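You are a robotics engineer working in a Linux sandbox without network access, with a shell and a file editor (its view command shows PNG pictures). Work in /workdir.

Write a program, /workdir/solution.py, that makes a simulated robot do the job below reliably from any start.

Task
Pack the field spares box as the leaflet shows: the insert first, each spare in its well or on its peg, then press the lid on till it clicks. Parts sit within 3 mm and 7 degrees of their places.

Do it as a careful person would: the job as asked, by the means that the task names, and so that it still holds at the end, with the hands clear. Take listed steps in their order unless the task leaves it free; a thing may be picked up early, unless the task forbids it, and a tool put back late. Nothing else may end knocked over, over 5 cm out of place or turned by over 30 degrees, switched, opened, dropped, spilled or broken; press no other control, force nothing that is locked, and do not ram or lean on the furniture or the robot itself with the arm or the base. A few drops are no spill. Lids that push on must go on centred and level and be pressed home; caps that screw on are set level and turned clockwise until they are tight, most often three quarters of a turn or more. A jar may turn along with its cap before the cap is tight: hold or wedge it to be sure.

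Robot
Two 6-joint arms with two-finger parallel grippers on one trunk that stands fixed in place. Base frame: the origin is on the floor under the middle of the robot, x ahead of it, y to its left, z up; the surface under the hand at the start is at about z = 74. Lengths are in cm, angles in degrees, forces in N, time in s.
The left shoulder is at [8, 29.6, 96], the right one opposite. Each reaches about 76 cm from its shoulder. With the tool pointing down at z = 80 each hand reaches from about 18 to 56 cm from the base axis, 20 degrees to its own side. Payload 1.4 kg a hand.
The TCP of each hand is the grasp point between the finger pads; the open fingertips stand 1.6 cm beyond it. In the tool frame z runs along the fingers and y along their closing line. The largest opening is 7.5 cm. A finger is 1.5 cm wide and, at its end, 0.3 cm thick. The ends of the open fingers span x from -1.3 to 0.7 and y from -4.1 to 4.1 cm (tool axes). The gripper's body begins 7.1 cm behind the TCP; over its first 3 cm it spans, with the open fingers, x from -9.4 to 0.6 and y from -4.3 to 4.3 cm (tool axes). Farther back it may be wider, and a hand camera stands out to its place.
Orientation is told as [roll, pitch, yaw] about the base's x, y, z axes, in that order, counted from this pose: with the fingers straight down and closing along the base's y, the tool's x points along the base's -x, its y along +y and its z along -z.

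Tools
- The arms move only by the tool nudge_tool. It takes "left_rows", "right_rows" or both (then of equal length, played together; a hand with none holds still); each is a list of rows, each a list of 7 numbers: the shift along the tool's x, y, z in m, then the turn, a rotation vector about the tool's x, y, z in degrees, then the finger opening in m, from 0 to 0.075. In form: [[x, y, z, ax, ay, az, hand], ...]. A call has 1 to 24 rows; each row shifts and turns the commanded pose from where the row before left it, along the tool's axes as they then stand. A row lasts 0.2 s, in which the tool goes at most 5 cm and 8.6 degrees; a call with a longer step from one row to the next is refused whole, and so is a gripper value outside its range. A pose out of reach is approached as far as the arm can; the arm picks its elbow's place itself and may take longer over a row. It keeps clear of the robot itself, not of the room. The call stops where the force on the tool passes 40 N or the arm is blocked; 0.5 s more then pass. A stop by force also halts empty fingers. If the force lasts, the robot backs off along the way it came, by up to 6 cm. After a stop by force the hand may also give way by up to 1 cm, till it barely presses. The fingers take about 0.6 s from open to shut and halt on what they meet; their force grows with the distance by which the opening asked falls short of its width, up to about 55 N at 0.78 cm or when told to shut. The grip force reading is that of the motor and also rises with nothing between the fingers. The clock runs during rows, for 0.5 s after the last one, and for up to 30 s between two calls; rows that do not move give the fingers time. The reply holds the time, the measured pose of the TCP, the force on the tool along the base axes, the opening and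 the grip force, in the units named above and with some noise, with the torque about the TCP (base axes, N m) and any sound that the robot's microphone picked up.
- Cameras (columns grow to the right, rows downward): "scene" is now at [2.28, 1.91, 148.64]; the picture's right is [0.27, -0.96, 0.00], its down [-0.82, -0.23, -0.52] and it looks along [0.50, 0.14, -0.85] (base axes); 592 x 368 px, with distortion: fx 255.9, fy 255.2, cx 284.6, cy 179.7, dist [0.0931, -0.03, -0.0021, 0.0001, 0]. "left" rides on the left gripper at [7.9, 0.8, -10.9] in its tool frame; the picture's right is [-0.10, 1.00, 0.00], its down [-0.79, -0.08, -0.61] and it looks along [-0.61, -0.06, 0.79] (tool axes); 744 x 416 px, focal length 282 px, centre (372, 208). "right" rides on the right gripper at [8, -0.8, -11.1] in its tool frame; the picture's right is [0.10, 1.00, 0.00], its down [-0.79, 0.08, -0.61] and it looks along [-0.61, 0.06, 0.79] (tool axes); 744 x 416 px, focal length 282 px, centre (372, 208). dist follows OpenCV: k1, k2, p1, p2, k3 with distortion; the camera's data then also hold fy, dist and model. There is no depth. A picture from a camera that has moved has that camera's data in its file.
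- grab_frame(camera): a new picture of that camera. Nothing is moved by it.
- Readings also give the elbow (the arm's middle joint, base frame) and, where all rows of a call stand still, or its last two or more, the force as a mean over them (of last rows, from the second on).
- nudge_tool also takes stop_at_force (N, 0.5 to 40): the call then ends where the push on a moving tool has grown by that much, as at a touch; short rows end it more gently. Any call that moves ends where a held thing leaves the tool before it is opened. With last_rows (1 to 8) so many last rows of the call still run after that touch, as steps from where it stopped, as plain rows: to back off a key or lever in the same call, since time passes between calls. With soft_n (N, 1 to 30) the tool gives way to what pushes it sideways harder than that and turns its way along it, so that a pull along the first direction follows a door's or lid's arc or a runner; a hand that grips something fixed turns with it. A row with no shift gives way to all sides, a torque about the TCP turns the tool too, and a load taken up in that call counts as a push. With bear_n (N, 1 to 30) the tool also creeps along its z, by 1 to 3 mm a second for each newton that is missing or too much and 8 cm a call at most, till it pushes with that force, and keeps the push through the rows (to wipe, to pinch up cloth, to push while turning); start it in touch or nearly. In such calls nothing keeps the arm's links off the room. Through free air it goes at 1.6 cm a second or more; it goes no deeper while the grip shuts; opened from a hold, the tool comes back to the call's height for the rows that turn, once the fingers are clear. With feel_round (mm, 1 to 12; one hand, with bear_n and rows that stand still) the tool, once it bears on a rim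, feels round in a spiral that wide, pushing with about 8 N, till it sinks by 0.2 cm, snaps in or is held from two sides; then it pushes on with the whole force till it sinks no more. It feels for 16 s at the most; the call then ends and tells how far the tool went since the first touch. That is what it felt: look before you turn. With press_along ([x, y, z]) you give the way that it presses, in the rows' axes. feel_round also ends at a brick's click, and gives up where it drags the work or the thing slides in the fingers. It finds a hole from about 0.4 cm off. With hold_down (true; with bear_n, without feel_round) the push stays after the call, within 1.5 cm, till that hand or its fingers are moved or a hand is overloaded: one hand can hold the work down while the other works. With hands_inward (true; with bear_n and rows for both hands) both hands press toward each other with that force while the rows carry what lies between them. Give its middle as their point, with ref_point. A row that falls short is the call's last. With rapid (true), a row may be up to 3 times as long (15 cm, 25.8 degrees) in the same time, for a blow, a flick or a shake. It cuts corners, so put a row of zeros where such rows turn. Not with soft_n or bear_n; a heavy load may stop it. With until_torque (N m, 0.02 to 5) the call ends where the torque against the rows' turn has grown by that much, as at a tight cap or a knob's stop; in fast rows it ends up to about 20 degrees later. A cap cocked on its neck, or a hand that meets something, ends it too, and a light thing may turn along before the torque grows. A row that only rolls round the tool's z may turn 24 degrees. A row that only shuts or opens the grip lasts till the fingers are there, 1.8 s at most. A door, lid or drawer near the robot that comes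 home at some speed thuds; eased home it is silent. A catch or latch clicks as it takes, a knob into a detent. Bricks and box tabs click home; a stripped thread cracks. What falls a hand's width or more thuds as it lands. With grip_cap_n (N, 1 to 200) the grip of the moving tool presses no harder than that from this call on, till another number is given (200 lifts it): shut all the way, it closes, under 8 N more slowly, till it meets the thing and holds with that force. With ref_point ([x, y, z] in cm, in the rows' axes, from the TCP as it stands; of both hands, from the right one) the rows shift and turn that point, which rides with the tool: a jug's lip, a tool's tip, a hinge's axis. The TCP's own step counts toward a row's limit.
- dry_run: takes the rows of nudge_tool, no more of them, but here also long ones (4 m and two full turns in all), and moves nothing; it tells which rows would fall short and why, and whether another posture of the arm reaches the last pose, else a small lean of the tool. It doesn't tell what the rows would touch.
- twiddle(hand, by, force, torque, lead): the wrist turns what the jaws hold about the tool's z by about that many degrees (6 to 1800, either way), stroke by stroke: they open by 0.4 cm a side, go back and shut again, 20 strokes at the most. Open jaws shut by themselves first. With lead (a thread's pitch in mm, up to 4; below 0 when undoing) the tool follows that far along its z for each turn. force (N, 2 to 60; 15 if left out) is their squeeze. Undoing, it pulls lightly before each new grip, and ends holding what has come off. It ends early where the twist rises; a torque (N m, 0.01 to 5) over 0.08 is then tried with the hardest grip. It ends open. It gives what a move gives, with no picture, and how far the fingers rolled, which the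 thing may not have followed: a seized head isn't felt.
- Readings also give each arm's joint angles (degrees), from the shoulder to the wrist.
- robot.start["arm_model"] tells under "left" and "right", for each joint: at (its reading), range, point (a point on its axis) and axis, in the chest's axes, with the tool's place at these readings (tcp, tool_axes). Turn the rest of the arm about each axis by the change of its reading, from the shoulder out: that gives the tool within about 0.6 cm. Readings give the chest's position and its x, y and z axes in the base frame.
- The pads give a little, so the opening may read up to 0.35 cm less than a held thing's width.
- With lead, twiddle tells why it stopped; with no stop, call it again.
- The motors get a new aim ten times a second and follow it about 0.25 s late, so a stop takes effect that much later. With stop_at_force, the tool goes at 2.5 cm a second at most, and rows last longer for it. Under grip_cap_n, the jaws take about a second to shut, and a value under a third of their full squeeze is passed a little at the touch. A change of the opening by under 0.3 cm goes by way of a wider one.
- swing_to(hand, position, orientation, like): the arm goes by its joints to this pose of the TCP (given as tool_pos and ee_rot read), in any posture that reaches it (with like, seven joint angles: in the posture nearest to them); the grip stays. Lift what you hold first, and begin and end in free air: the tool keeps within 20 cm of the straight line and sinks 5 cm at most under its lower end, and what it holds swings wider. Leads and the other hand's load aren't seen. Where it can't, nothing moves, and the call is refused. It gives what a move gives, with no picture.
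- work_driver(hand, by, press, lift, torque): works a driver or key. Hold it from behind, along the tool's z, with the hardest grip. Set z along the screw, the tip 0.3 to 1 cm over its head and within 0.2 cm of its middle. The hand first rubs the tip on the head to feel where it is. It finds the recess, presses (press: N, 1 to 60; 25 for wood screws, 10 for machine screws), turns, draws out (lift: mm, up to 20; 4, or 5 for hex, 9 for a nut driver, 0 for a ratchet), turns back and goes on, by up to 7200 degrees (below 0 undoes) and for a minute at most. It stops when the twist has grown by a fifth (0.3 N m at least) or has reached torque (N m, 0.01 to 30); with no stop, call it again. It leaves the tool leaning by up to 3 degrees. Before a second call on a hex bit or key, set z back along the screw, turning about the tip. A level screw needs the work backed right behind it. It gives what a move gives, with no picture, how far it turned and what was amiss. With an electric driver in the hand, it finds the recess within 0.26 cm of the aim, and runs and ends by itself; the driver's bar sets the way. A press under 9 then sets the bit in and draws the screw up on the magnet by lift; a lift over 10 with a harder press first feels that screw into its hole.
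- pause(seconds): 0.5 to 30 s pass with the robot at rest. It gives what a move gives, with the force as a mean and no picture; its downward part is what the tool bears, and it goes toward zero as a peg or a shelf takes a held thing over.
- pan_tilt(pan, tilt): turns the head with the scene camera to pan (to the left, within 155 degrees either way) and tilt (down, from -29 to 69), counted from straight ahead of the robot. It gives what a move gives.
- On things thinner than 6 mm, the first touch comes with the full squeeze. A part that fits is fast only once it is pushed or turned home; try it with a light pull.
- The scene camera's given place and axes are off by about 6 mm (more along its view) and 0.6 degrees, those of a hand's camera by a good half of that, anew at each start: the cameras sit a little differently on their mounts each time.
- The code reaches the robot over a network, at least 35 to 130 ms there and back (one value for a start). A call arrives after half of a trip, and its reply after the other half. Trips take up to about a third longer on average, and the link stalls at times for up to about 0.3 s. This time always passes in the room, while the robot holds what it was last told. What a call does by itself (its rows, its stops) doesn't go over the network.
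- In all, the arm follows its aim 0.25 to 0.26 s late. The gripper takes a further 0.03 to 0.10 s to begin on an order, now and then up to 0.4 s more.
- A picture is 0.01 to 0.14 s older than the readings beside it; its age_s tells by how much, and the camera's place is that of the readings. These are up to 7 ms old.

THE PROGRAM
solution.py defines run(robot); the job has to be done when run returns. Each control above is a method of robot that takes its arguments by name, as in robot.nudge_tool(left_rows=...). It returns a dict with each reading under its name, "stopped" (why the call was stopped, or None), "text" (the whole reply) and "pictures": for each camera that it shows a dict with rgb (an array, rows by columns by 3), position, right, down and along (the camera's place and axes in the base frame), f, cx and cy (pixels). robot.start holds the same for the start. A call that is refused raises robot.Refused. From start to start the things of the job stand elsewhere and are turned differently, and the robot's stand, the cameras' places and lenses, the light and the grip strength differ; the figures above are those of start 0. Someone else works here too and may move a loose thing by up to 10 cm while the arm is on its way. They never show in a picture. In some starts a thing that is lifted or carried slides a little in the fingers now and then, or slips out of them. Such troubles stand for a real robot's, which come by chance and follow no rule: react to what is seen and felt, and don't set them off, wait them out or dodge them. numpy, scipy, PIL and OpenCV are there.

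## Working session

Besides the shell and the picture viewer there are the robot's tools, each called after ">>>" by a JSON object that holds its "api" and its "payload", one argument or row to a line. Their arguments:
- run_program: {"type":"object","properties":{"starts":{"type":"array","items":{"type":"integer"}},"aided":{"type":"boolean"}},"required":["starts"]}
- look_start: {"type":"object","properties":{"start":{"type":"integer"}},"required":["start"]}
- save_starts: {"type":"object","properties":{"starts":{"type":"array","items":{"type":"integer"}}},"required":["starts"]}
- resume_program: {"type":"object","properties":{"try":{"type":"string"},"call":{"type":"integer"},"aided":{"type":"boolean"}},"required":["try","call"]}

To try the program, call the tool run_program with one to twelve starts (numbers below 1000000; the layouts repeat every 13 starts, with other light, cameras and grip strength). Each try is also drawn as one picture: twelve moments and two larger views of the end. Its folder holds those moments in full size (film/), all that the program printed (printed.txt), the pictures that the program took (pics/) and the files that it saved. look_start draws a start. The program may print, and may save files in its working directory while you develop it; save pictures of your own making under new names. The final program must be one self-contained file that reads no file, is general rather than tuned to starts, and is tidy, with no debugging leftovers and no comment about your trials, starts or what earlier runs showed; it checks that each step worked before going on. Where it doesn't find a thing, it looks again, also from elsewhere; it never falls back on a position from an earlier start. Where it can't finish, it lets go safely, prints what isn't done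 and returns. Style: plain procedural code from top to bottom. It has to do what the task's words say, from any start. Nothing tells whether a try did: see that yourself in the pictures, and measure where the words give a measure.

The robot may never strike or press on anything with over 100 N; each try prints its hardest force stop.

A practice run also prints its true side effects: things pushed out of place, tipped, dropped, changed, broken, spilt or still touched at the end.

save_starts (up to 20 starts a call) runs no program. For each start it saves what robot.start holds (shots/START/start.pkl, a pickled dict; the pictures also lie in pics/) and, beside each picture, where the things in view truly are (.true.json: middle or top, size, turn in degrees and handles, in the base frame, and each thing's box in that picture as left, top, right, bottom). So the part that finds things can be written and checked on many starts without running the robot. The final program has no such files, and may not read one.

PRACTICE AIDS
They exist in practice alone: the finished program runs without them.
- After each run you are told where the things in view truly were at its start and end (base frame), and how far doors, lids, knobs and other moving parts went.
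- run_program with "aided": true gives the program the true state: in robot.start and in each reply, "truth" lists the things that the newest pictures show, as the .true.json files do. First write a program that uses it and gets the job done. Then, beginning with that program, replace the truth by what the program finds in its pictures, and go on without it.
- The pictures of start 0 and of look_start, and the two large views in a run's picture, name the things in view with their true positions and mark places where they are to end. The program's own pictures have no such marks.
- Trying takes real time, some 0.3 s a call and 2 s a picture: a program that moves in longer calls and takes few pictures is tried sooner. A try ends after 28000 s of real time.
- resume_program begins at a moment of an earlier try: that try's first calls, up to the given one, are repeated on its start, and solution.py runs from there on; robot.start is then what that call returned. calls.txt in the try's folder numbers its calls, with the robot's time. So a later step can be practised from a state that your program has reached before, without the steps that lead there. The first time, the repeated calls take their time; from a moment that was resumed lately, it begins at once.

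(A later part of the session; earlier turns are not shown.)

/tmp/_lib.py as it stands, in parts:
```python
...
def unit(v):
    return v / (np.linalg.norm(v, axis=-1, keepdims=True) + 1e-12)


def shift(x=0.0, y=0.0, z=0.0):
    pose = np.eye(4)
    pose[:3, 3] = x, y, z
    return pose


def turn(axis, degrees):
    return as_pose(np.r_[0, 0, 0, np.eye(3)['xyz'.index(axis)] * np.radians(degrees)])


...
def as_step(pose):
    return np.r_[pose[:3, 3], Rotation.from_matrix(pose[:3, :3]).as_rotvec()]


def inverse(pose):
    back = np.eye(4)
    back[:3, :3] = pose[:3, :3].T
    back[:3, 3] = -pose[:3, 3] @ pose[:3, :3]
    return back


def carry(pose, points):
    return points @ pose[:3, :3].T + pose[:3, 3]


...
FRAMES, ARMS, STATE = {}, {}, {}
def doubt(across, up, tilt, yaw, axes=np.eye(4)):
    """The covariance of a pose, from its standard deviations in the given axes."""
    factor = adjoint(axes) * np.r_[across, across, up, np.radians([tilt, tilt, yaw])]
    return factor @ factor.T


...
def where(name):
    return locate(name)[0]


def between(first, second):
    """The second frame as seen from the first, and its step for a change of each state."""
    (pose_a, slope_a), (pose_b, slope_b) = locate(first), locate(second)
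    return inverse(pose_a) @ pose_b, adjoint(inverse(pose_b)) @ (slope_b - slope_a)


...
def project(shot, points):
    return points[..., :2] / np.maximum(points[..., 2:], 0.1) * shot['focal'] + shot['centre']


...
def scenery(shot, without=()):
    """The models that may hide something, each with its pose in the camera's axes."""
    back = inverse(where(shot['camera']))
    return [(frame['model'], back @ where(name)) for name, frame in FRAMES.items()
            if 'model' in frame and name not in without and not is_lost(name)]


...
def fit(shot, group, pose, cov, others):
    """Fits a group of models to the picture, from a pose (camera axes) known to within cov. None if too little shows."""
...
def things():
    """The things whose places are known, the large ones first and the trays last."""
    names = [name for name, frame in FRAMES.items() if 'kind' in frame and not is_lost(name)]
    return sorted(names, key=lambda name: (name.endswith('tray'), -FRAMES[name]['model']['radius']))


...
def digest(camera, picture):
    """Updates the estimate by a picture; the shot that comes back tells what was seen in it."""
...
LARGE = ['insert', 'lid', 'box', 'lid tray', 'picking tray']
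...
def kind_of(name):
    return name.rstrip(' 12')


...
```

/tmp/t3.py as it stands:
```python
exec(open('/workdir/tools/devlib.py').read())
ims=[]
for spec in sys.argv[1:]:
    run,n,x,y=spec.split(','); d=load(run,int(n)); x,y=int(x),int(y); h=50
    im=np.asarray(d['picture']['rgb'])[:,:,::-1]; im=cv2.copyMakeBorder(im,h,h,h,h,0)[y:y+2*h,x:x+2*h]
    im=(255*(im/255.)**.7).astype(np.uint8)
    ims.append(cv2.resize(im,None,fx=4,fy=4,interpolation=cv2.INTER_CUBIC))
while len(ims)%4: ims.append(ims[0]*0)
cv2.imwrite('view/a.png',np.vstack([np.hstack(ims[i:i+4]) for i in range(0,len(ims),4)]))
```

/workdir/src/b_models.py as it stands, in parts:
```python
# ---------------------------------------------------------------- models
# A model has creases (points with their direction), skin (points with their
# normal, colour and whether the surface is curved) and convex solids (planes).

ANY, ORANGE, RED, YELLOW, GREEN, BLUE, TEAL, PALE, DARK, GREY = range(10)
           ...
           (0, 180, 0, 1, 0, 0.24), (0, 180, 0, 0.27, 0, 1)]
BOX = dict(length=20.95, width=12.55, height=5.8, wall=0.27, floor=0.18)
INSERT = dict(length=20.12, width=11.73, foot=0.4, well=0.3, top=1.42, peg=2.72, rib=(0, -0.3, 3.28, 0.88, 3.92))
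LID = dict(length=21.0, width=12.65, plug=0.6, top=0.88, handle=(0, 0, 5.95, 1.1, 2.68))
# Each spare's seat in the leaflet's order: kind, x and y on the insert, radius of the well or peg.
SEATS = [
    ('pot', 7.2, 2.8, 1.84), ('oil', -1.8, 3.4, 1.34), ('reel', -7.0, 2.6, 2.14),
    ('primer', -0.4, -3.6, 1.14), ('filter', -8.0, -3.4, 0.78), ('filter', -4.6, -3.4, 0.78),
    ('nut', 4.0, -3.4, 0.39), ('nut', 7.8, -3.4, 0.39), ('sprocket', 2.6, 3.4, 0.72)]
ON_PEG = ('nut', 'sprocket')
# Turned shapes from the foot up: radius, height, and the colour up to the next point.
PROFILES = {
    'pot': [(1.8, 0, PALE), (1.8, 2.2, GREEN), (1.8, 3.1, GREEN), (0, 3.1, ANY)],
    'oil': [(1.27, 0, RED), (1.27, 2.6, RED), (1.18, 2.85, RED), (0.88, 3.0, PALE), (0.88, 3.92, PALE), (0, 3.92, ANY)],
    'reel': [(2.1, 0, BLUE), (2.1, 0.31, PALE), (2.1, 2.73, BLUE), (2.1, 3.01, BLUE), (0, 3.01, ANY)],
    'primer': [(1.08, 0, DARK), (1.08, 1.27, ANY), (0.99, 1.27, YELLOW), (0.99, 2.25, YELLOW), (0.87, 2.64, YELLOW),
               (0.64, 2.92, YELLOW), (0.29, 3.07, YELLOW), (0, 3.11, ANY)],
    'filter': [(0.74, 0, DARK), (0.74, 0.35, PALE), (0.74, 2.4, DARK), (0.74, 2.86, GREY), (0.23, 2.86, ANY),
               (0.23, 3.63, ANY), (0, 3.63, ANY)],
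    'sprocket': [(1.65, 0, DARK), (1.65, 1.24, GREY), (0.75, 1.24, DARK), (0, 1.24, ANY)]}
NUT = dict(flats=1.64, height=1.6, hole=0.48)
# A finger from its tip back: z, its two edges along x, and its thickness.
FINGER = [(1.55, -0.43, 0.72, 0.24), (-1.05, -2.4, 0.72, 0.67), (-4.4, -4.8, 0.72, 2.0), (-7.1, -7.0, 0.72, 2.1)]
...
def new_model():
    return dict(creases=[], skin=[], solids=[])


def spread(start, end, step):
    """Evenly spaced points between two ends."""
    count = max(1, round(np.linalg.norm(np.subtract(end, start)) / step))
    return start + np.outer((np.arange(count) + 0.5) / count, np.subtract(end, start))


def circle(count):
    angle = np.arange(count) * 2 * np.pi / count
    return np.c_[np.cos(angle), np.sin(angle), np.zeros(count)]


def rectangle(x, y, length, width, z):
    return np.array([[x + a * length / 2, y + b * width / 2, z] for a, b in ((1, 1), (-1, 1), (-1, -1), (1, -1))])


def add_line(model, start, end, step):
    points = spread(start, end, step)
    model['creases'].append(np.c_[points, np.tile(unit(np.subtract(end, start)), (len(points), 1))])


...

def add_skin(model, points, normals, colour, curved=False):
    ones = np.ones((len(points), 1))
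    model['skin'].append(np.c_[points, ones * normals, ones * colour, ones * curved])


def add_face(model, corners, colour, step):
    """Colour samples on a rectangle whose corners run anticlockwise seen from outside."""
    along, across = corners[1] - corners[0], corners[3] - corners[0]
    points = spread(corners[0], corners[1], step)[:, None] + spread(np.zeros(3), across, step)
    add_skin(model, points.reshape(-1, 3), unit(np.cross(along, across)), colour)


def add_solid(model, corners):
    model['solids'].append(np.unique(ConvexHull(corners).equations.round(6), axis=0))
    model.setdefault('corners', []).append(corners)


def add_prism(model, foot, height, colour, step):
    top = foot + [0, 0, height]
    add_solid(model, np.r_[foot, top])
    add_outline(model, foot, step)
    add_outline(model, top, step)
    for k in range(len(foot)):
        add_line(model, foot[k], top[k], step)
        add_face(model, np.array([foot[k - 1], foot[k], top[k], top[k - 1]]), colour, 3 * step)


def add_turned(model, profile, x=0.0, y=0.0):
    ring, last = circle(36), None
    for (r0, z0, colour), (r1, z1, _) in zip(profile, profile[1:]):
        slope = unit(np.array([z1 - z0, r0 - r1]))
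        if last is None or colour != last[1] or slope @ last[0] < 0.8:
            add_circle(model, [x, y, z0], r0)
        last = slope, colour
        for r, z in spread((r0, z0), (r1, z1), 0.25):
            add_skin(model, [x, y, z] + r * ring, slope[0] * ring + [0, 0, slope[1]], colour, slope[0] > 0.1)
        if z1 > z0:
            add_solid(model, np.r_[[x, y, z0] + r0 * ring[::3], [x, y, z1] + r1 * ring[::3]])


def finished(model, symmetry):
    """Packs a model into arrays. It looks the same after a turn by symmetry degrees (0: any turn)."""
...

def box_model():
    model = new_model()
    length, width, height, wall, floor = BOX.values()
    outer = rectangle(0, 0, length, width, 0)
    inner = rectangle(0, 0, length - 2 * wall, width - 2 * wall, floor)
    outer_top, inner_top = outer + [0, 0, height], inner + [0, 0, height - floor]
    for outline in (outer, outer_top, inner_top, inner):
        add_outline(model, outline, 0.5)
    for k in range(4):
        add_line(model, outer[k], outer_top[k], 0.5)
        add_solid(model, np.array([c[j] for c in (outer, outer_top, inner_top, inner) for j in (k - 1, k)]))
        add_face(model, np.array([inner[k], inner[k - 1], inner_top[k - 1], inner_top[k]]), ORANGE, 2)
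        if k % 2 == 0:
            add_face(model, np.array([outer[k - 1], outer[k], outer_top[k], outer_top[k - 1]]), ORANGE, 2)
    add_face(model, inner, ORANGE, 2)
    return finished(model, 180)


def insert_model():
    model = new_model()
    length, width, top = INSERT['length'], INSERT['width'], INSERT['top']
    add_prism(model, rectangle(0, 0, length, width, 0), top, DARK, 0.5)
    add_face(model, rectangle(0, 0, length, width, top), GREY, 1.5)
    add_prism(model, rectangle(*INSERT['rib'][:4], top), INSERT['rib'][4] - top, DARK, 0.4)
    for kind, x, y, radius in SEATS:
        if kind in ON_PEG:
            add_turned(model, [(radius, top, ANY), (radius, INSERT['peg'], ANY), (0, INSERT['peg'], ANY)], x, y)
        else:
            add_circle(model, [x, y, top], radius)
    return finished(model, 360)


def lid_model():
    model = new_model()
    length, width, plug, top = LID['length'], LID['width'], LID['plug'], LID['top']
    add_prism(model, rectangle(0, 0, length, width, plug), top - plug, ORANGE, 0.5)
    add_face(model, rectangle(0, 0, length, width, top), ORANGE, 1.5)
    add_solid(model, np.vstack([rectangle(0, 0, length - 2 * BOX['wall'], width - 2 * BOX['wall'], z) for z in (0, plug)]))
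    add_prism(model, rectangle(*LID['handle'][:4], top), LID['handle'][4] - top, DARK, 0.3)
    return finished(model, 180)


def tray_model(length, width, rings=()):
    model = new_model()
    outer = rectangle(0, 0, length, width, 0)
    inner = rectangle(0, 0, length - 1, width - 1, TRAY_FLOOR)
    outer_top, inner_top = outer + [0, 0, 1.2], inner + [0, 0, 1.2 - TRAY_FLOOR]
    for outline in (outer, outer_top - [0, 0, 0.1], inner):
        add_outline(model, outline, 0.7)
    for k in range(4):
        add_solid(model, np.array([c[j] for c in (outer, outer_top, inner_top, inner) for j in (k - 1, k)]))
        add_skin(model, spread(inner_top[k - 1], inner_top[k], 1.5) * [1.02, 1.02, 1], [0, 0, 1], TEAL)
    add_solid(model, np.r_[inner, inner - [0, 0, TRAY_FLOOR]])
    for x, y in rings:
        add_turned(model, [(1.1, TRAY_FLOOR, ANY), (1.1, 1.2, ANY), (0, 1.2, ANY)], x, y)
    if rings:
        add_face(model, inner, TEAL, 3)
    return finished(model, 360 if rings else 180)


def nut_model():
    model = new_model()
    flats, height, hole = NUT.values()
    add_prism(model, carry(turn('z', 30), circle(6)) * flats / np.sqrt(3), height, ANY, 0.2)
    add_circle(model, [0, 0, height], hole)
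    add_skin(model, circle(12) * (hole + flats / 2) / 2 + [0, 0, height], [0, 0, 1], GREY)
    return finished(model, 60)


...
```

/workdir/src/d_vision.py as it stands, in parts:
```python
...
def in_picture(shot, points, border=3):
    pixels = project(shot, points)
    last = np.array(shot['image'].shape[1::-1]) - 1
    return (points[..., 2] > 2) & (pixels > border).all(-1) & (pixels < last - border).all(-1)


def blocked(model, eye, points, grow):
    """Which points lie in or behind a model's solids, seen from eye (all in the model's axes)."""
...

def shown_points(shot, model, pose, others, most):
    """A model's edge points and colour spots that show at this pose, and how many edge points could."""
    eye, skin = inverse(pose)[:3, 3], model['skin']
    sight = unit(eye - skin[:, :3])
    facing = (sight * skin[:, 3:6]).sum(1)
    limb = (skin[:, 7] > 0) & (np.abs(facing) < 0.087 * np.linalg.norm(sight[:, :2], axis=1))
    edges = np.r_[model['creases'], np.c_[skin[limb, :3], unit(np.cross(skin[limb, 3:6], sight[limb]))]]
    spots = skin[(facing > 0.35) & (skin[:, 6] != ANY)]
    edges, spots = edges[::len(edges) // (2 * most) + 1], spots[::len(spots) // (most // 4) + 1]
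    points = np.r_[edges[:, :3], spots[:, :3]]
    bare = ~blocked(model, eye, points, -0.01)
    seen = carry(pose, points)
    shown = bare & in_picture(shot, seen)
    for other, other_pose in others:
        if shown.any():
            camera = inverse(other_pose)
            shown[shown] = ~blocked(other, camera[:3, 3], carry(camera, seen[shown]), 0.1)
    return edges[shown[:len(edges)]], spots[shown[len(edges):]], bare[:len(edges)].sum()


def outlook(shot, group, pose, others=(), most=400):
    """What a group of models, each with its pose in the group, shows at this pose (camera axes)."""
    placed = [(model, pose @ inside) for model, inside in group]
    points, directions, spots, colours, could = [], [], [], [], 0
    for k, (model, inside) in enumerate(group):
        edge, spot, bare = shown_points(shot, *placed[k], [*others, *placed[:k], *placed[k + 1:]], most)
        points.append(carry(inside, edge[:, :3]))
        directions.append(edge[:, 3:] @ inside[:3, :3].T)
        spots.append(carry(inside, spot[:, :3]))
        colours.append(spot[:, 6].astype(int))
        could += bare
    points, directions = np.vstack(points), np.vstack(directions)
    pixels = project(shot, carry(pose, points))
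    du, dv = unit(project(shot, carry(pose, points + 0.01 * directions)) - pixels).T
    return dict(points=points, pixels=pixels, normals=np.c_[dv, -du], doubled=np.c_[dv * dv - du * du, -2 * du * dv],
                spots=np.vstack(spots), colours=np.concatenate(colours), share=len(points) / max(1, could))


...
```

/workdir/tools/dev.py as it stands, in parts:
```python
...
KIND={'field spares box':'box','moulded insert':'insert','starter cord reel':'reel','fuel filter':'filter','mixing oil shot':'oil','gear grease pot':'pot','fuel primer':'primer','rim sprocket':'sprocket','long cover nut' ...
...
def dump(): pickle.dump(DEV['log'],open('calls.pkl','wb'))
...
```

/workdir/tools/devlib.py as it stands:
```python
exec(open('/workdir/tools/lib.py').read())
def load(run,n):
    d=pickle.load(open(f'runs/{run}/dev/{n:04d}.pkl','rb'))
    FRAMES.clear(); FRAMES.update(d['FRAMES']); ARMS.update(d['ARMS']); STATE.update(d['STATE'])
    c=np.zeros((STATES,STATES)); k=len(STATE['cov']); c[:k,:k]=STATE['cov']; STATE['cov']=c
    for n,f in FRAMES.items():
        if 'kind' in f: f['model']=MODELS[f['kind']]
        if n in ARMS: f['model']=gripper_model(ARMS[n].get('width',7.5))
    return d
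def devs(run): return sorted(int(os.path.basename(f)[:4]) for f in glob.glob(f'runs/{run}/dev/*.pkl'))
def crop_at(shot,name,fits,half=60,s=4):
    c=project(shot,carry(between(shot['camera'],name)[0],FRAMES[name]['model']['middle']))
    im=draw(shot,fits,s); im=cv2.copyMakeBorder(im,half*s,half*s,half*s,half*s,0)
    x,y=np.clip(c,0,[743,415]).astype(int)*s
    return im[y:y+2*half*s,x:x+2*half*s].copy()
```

View /workdir/view/a.png

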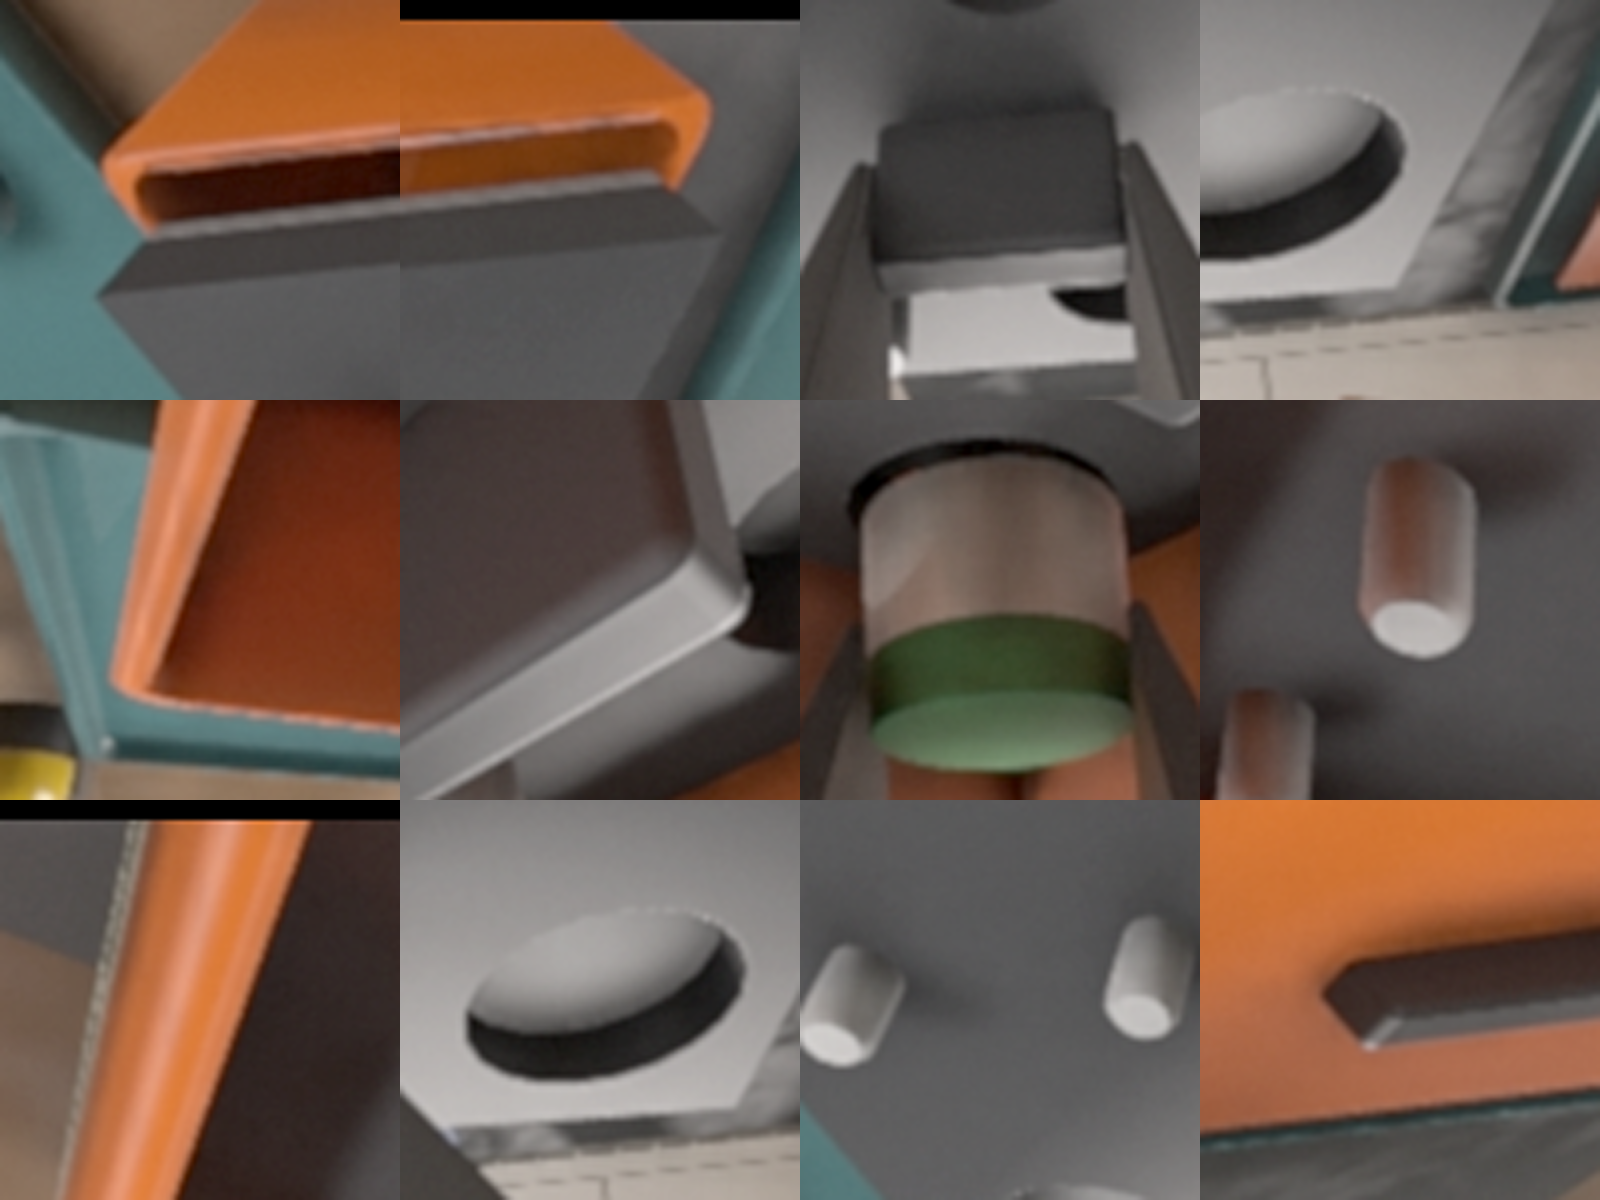

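```bash
cd /workdir; export OMP_NUM_THREADS=1 OPENBLAS_NUM_THREADS=1; cat > /tmp/t4.py <<'EOF'
exec(open('/workdir/tools/devlib.py').read())
run,name,ref=sys.argv[1:4]
deg=[10,10,10,57.3,57.3,57.3]
for n in map(int,sys.argv[4:]):
    d=load(run,n); shot=digest(d['camera'],d['picture'])
    T={KIND[t['name']]:t for t in d['truth'] if t['name'] in KIND}
    P={}
    for k in (name,ref):
        pose=between(shot['camera'],k)[0]; p0=pose
        for it in range(3):
            f=fit(shot,[(FRAMES[k]['model'],np.eye(4))],pose,doubt(.05,.05,.3,.3),scenery(shot,[k])); pose=f['pose']
        P[k]=pose; s=as_step(inverse(p0)@pose); s[:3]=where(k)[:3,:3]@s[:3]; s[3:]=where(k)[:3,:3]@s[3:]
        print(n,k,'free-kf',s*deg,'sd',np.sqrt(np.diag(np.linalg.inv(f['information'])))*deg,f"{f['edge_match']:.2f}")
    rel=inverse(P[ref])@P[name]; 
    print('   rel foot',where(ref)[:3,:3]@rel[:3,3],'kf',where(name)[:3,3]-where(ref)[:3,3],'true',np.r_[T[name]['centre'][:2],T[name]['foot_top_z'][0]]-np.r_[T[ref]['centre'][:2],T[ref]['foot_top_z'][0]])
EOF
python3 /tmp/t4.py 020_start0 insert box 32 39 46 64 250
```

```text
32 insert free-kf [ 0.18  0.2   0.13 -0.13 -0.1   0.11] sd [0.08 0.12 0.12 0.14 0.1  0.08] 0.73
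32 box free-kf [ 0.55 -1.31  0.69 -0.75  0.24  0.07] sd [0.44 0.91 0.55 0.2  0.2  0.27] 0.67
   rel foot [-2.47 28.44  0.79] kf [-2.46 28.3   0.49] true [-2.3 28.2  0.4]
39 insert free-kf [ 0.01 -0.   -0.01  0.   -0.   -0.  ] sd [0.09 0.13 0.12 0.14 0.11 0.08] 0.72
39 box free-kf [ 0.33  0.15 -1.29  0.1   0.01  0.01] sd [0.12 0.18 0.28 0.3  0.4  0.15] 0.97
   rel foot [-1.82  0.42  8.8 ] kf [-1.79  0.42  8.68] true [-1.7  0.4  8.2]
46 insert free-kf [ 0.02  0.   -0.01 -0.02 -0.05 -0.04] sd [0.09 0.12 0.11 0.14 0.1  0.08] 0.71
46 box free-kf [-0.03 -0.09 -0.93  0.11  0.27  0.04] sd [0.18 0.2  0.3  0.13 0.68 0.29] 0.89
   rel foot [ 0.14 -0.02  6.42] kf [ 0.16 -0.04  6.33] true [0.3 0.  5.9]
64 insert free-kf [ 0.04  0.   -0.    0.   -0.08 -0.02] sd [0.09 0.12 0.11 0.14 0.1  0.08] 0.73
64 box free-kf [ 0.09 -0.57 -0.9   0.2   0.15  0.1 ] sd [0.21 0.17 0.29 0.12 0.64 0.27] 0.87
   rel foot [0.09 0.1  6.2 ] kf [0.11 0.02 6.11] true [0.3 0.1 5.7]
250 insert free-kf [-0.34 -0.05  0.43 -0.06  0.2  -0.05] sd [0.09 0.2  0.25 0.18 0.18 0.12] 0.77
250 box free-kf [-0.73 -1.18  2.06 -0.06 -0.19  0.03] sd [0.1  0.13 0.11 0.09 0.2  0.1 ] 0.79
   rel foot [-0.01  0.07  0.45] kf [-0.05 -0.05  0.61] true [0.  0.1 0.4]
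```

```bash
cd /workdir; export OMP_NUM_THREADS=1 OPENBLAS_NUM_THREADS=1; ls runs; for r in runs/*/; do echo -n "$r $(ls $r/dev 2>/dev/null | wc -l) $(ls $r/log.pkl 2>/dev/null | wc -l); "; done; cat > /tmp/t5.py <<'EOF'
exec(open('/workdir/tools/devlib.py').read())
best={}
for run in sorted(os.listdir('runs')):
    for n in devs(run):
        try: d=load(run,n)
        except Exception as e: continue
        if d['camera']=='scene': continue
        p=d['picture']; shot=dict(focal=np.array([p['f']]*2),centre=np.array([p['cx'],p['cy']]),camera=d['camera']+' camera')
        for k in things():
            if k in LARGE: continue
            P=carry(between(shot['camera'],k)[0],FRAMES[k]['model']['middle']); u=project(shot,P)
            if 60<u[0]<680 and 50<u[1]<260 and P[2]>5 and FRAMES[k]['parent']!='insert':
                best.setdefault(kind_of(k),[]).append((round(float(P[2]),1),run,n,int(u[0]),int(u[1])))
pickle.dump(best,open('/tmp/best.pkl','wb'))
for k,v in best.items():
    v.sort(); seen=set(); out=[]
    for e in v:
        if e[1] not in seen: seen.add(e[1]); out.append(e)
    print(k,len(v),out[:3])
EOF
python3 /tmp/t5.py
```

```text
002_start1
003_start1
004_start1
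005_start1
005_start5
006_start1
006_start5
007_start5
008_start1
009_start1
010_start0
010_start10
010_start11
010_start12
010_start14
010_start2
010_start3
010_start4
010_start6
010_start7
010_start8
010_start9
011_start12
011_start4
012_start4
013_start12
013_start4
014_start12
014_start4
015_start12
015_start4
016_start0
017_start0
017_start4
018_start0
019_start0
019_start4
020_start0
020_start2
runs/002_start1/ 0 0; runs/003_start1/ 0 1; runs/004_start1/ 0 1; runs/005_start1/ 0 1; runs/005_start5/ 0 1; runs/006_start1/ 0 1; runs/006_start5/ 0 1; runs/007_start5/ 0 1; runs/008_start1/ 0 1; runs/009_start1/ 0 0; runs/010_start0/ 0 1; runs/010_start10/ 0 1; runs/010_start11/ 0 1; runs/010_start12/ 0 1; runs/010_start14/ 0 1; runs/010_start2/ 0 1; runs/010_start3/ 0 1; runs/010_start4/ 0 1; runs/010_start6/ 0 1; runs/010_start7/ 0 1; runs/010_start8/ 0 1; runs/010_start9/ 0 1; runs/011_start12/ 28 0; runs/011_start4/ 94 0; runs/012_start4/ 13 0; runs/013_start12/ 0 0; runs/013_start4/ 0 0; runs/014_start12/ 0 0; runs/014_start4/ 0 0; runs/015_start12/ 0 0; runs/015_start4/ 0 0; runs/016_start0/ 13 0; runs/017_start0/ 5 0; runs/017_start4/ 5 0; runs/018_start0/ 4 0; runs/019_start0/ 18 0; runs/019_start4/ 64 0; runs/020_start0/ 255 0; runs/020_start2/ 188 0; pot 216 [(13.6, '020_start0', 294, 382, 169), (14.3, '011_start4', 93, 365, 173), (15.2, '020_start2', 90, 372, 177)]
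oil 195 [(13.5, '020_start2', 220, 371, 196), (14.2, '011_start4', 120, 370, 189), (15.4, '020_start0', 879, 371, 188)]
filter 252 [(12.1, '020_start2', 795, 319, 51), (14.3, '011_start4', 205, 365, 185), (14.3, '012_start4', 255, 367, 191)]
primer 268 [(14.0, '020_start0', 1440, 383, 179), (15.3, '020_start2', 514, 373, 188), (23.7, '011_start12', 11, 597, 65)]
nut 375 [(12.8, '020_start0', 1541, 646, 106), (13.6, '011_start4', 356, 365, 182), (22.9, '019_start4', 191, 333, 51)]
reel 268 [(13.5, '020_start2', 115, 675, 100), (14.6, '011_start4', 168, 367, 196), (15.1, '018_start0', 130, 477, 58)]
sprocket 228 [(9.4, '020_start0', 1781, 67, 62), (20.6, '020_start2', 487, 658, 221), (21.4, '019_start4', 151, 491, 78)]
```

```bash
cd /workdir; export OMP_NUM_THREADS=1 OPENBLAS_NUM_THREADS=1; python3 /tmp/t3.py 020_start2,220,371,190 011_start4,120,370,185 020_start2,795,319,51 011_start4,205,365,185 020_start0,1440,383,179 020_start2,514,373,188 020_start0,1541,646,106 011_start4,356,365,182 011_start4,168,367,190 020_start0,969,372,185 020_start0,1781,67,62 020_start2,90,372,177
```

```text
(no output)
```

View /workdir/view/a.png

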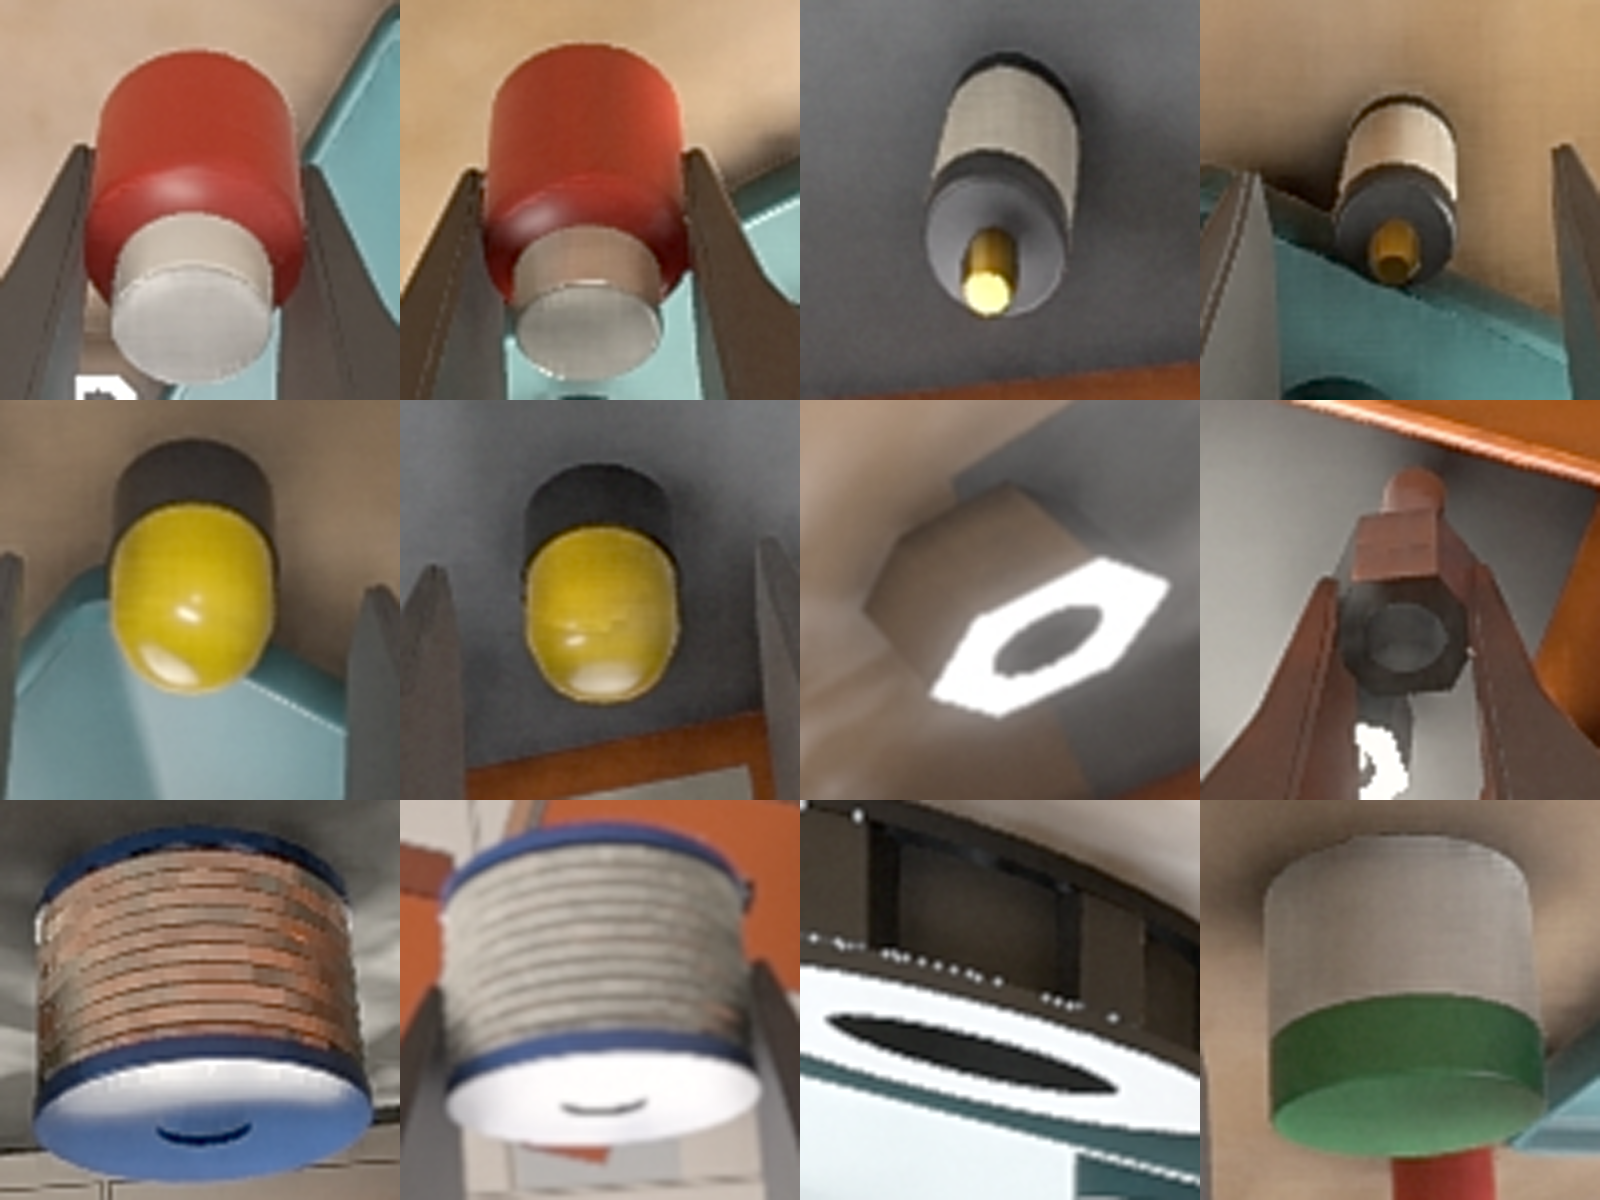

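```bash
cd /workdir; export OMP_NUM_THREADS=1 OPENBLAS_NUM_THREADS=1; cp -r src /tmp/src_020; cat > /tmp/ed.py <<'EOF'
def sub(f,a,b):
    f='/workdir/src/'+f if '/' not in f else f
    s=open(f).read(); assert s.count(a)==1,(f,a,s.count(a)); open(f,'w').write(s.replace(a,b))
def between(f,a,b,new):
    f='/workdir/src/'+f if '/' not in f else f
    s=open(f).read(); assert s.count(a)==1,(f,a,s.count(a)); i=s.index(a); j=s.index(b,i+1) if b else len(s); open(f,'w').write(s[:i]+new+s[j:])
EOF
python3 - <<'EOF'
exec(open('/tmp/ed.py').read())
f='b_models.py'
sub(f,"""# A model has creases (points with their direction), skin (points with their
# normal, colour and whether the surface is curved) and convex solids (planes).""","""# A model has creases (points with their direction and, if rounded, the normals of their two faces times the
# radius), skin (points with their normal, colour and whether the surface is curved) and convex solids (planes).""")
between(f,"BOX = dict(","# Each spare's seat","""BOX = dict(length=21.0, width=12.6, height=5.8, wall=0.3, floor=0.3, bevel=0.12)
INSERT = dict(length=20.1, width=11.7, foot=0.4, well=0.3, under=0.05, top=1.5, peg=2.8, taper=(0.15, 0.12),
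              rib=(0, -0.3, 3.4, 0.95, 4.0), bevel=0.15)
LID = dict(length=21.0, width=12.6, plug=0.6, top=0.9, handle=(0, 0, 6.0, 1.2, 2.7), bevel=0.1, handle_bevel=0.15)
""")
between(f,"PROFILES = {","# A finger from","""PROFILES = {
    'pot': [(1.78, 0.08, PALE), (1.78, 2.3, GREEN), (1.8, 3.2, GREEN), (0, 3.2, ANY)],
    'oil': [(1.29, 0.08, RED), (1.29, 2.7, RED), (1.18, 2.93, RED), (0.88, 3.08, PALE), (0.88, 4.0, PALE), (0, 4.0, ANY)],
    'reel': [(2.1, 0.08, BLUE), (2.1, 0.39, PALE), (2.1, 2.8, BLUE), (2.1, 3.1, BLUE), (0, 3.1, ANY)],
    'primer': [(1.08, 0.05, DARK), (1.08, 1.3, ANY), (0.99, 1.3, YELLOW), (0.99, 2.25, YELLOW), (0.87, 2.64, YELLOW),
               (0.64, 2.92, YELLOW), (0.29, 3.07, YELLOW), (0, 3.11, ANY)],
    'filter': [(0.74, 0.07, DARK), (0.74, 0.42, PALE), (0.74, 2.47, DARK), (0.74, 2.93, GREY), (0.23, 2.93, ANY),
               (0.23, 3.7, ANY), (0, 3.7, ANY)],
    'sprocket': [(1.65, 0.06, DARK), (1.65, 1.3, GREY), (0.75, 1.3, DARK), (0, 1.3, ANY)]}
NUT = dict(flats=1.62, under=0.02, height=1.6, hole=0.48)
""")
between(f,"def add_line(","def add_skin(",'''def add_line(model, start, end, step, faces=np.zeros(6)):
    points = spread(start, end, step)
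    model['creases'].append(np.c_[points, np.tile(np.r_[unit(np.subtract(end, start)), faces], (len(points), 1))])


def add_outline(model, corners, step, bevel=0.0, out=1, up=1):
    """A level outline, rounded off toward its outer (or inner) side and its top (or underside)."""
    for start, end in zip(corners, np.roll(corners, -1, axis=0)):
        add_line(model, start, end, step, bevel * np.r_[np.cross(unit(end - start), [0, 0, out]), 0, 0, up])


def add_uprights(model, foot, height, step, bevel):
    sides = np.cross(unit(foot - np.roll(foot, 1, axis=0)), [0, 0, 1])
    for corner, before, after in zip(foot, sides, np.roll(sides, -1, axis=0)):
        add_line(model, corner, corner + [0, 0, height], step, bevel * np.r_[before, after])


def add_circle(model, centre, radius):
    ring = circle(int(np.clip(radius * 24, 12, 36)))
    model['creases'].append(np.c_[centre + radius * ring, np.cross([0, 0, 1], ring), np.zeros((len(ring), 6))])


''')
between(f,"def add_prism(","def add_turned(",'''def add_prism(model, foot, height, colour, step, bevel=0.0):
    top = foot + [0, 0, height]
    add_solid(model, np.r_[foot, top])
    add_outline(model, foot, step, bevel, up=-1)
    add_outline(model, top, step, bevel)
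    add_uprights(model, foot, height, step, bevel)
    for k in range(len(foot)):
        add_face(model, np.array([foot[k - 1], foot[k], top[k], top[k - 1]]), colour, 3 * step)


''')
between(f,"def box_model(","def tray_model(",'''def box_model():
    model = new_model()
    length, width, height, wall, floor, bevel = BOX.values()
    outer = rectangle(0, 0, length, width, 0)
    inner = rectangle(0, 0, length - 2 * wall, width - 2 * wall, floor)
    outer_top, inner_top = outer + [0, 0, height], inner + [0, 0, height - floor]
    add_outline(model, outer, 0.5, bevel, up=-1)
    add_outline(model, outer_top, 0.5, bevel)
    add_outline(model, inner_top, 0.5, bevel, out=-1)
    add_outline(model, inner, 0.5)
    add_uprights(model, outer, height, 0.3, bevel)
    for k in range(4):
        add_solid(model, np.array([c[j] for c in (outer, outer_top, inner_top, inner) for j in (k - 1, k)]))
        add_face(model, np.array([inner[k], inner[k - 1], inner_top[k - 1], inner_top[k]]), ORANGE, 2)
        if k % 2 == 0:
            add_face(model, np.array([outer[k - 1], outer[k], outer_top[k], outer_top[k - 1]]), ORANGE, 2)
    add_face(model, inner, ORANGE, 2)
    return finished(model, 180)


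def insert_model():
    model = new_model()
    length, width, under, top, peg = (INSERT[key] for key in ('length', 'width', 'under', 'top', 'peg'))
    add_prism(model, rectangle(0, 0, length, width, under), top - under, DARK, 0.5)
    add_face(model, rectangle(0, 0, length, width, top), GREY, 1.5)
    add_prism(model, rectangle(*INSERT['rib'][:4], top), INSERT['rib'][4] - top, DARK, 0.4, INSERT['bevel'])
    for kind, x, y, radius in SEATS:
        if kind in ON_PEG:
            down, inward = INSERT['taper']
            add_turned(model, [(radius, top, ANY), (radius, peg - down, ANY), (radius - inward, peg, ANY), (0, peg, ANY)], x, y)
        else:
            add_circle(model, [x, y, top], radius)
    return finished(model, 360)


def lid_model():
    model = new_model()
    length, width, plug, top = LID['length'], LID['width'], LID['plug'], LID['top']
    add_prism(model, rectangle(0, 0, length, width, plug), top - plug, ORANGE, 0.5, LID['bevel'])
    add_face(model, rectangle(0, 0, length, width, top), ORANGE, 1.5)
    add_solid(model, np.vstack([rectangle(0, 0, length - 2 * BOX['wall'], width - 2 * BOX['wall'], z) for z in (0, plug)]))
    add_prism(model, rectangle(*LID['handle'][:4], top), LID['handle'][4] - top, DARK, 0.3, LID['handle_bevel'])
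    return finished(model, 180)


''')
sub(f,"""    flats, height, hole = NUT.values()
    add_prism(model, carry(turn('z', 30), circle(6)) * flats / np.sqrt(3), height, ANY, 0.2)""","""    flats, under, height, hole = NUT.values()
    add_prism(model, carry(shift(z=under) @ turn('z', 30), circle(6) * flats / np.sqrt(3)), height - under, ANY, 0.2)""")
f='d_vision.py'
between(f,"def shown_points(","def outlook(",'''def crease_points(creases, eye):
    """Where creases show from the eye, and which do. Close up, a rounded one is sharp only as an outline."""
    first, second, sight = creases[:, 6:9], creases[:, 9:], eye - creases[:, :3]
    facing_first, facing_second = (first * sight).sum(1, keepdims=True), (second * sight).sum(1, keepdims=True)
    radius = np.linalg.norm(first, axis=1, keepdims=True)
    outward = unit(np.abs(facing_second) * first + np.abs(facing_first) * second)
    sharp = (facing_first * facing_second <= 0)[:, 0] | (radius[:, 0] < 0.003 * np.linalg.norm(sight, axis=1))
    return creases[:, :3] - first - second + radius * outward, sharp


def shown_points(shot, model, pose, others, most):
    """A model's edge points and colour spots that show at this pose, and how many edge points could."""
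    eye, skin = inverse(pose)[:3, 3], model['skin']
    sight = unit(eye - skin[:, :3])
    facing = (sight * skin[:, 3:6]).sum(1)
    limb = skin[:, 7] * (np.abs(facing) < 0.087 * np.linalg.norm(sight[:, :2], axis=1)) > 0
    places, sharp = crease_points(model['creases'], eye)
    edges = np.r_[np.c_[model['creases'][:, :6], places][sharp],
                  np.c_[skin[limb, :3], unit(np.cross(skin[limb, 3:6], sight[limb])), skin[limb, :3]]]
    spots = skin[(facing > 0.35) & (skin[:, 6] != ANY)]
    edges, spots = edges[::len(edges) // (2 * most) + 1], spots[::len(spots) // (most // 4) + 1]
    points = np.r_[edges[:, :3], spots[:, :3]]
    bare = ~blocked(model, eye, points, -0.01)
    seen = carry(pose, points)
    shown = bare & in_picture(shot, seen)
    for other, other_pose in others:
        if shown.any():
            camera = inverse(other_pose)
            shown[shown] = ~blocked(other, camera[:3, 3], carry(camera, seen[shown]), 0.1)
    return edges[shown[:len(edges)]], spots[shown[len(edges):]], bare[:len(edges)].sum()


''')
sub(f,"""        points.append(carry(inside, edge[:, :3]))
        directions.append(edge[:, 3:] @ inside[:3, :3].T)""","""        points.append(carry(inside, edge[:, 6:]))
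        directions.append(edge[:, 3:6] @ inside[:3, :3].T)""")
EOF
cat > tools/calib_data.py <<'EOF'
exec(open('/workdir/tools/devlib.py').read())
V=[]
for run in sys.argv[2:]:
    last=None
    for n in devs(run):
        d=load(run,n)
        if d['camera']=='scene' or not d['truth']: continue
        cam=where(d['camera']+' camera')
        if last is not None and np.linalg.norm(cam[:3,3]-last)<1.0: continue
        last=cam[:3,3]; shot=digest(d['camera'],d['picture']); obj={}
        ref=[k for k in things() if shot['status'].get(k)=='seen' and not k.endswith('tray')]
        for k in ref:
            T=[t for t in d['truth'] if KIND.get(t['name'])==kind_of(k)]; c=carry(where(k),FRAMES[k]['model']['middle'])
            if not T: continue
            t=min(T,key=lambda t:np.linalg.norm(t['centre']-c)); pose=between(shot['camera'],k)[0]
            if np.linalg.norm(t['centre']-c)<2 and t['tilt']<20 and np.linalg.norm(pose[:3,3])<(42 if k in LARGE else 30): obj[k]=dict(pose=pose,truth=t,parent=FRAMES[k]['parent'])
        if obj: V.append(dict(run=run,n=n,camera=d['camera'],picture=d['picture'],cam=where(shot['camera']),obj=obj,width=ARMS[d['camera']].get('width',7.5),
            others={k:between(shot['camera'],k)[0] for k in things()+[d['camera']]}))
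    print(run,len(V),flush=True)
pickle.dump(V,open(sys.argv[1],'wb'))
EOF
time python3 tools/calib_data.py /tmp/V1.pkl 011_start12 011_start4 012_start4 016_start0 017_start0 017_start4 018_start0 019_start0 019_start4 020_start0 020_start2
```

```text
Traceback (most recent call last):
  File "/workdir/tools/calib_data.py", line 10, in <module>
    last=cam[:3,3]; shot=digest(d['camera'],d['picture']); obj={}
                         ~~~~~~^^^^^^^^^^^^^^^^^^^^^^^^^^
  File "/tmp/_lib.py", line 795, in digest
    note_joints(camera, joints_near(camera, arm['joints'], 0.05, read_camera(picture) @ inverse(arm['mount'])))
    ~~~~~~~~~~~^^^^^^^^^^^^^^^^^^^^^^^^^^^^^^^^^^^^^^^^^^^^^^^^^^^^^^^^^^^^^^^^^^^^^^^^^^^^^^^^^^^^^^^^^^^^^^^^
  File "/tmp/_lib.py", line 419, in note_joints
    kept = np.exp(-np.linalg.norm(joints - arm['joints']) / 25 - np.linalg.norm(lag - arm['lag']) / 12)
                                                                                      ~~~^^^^^^^
KeyError: 'lag'

real	0m1.611s
user	0m1.324s
sys	0m0.266s
```

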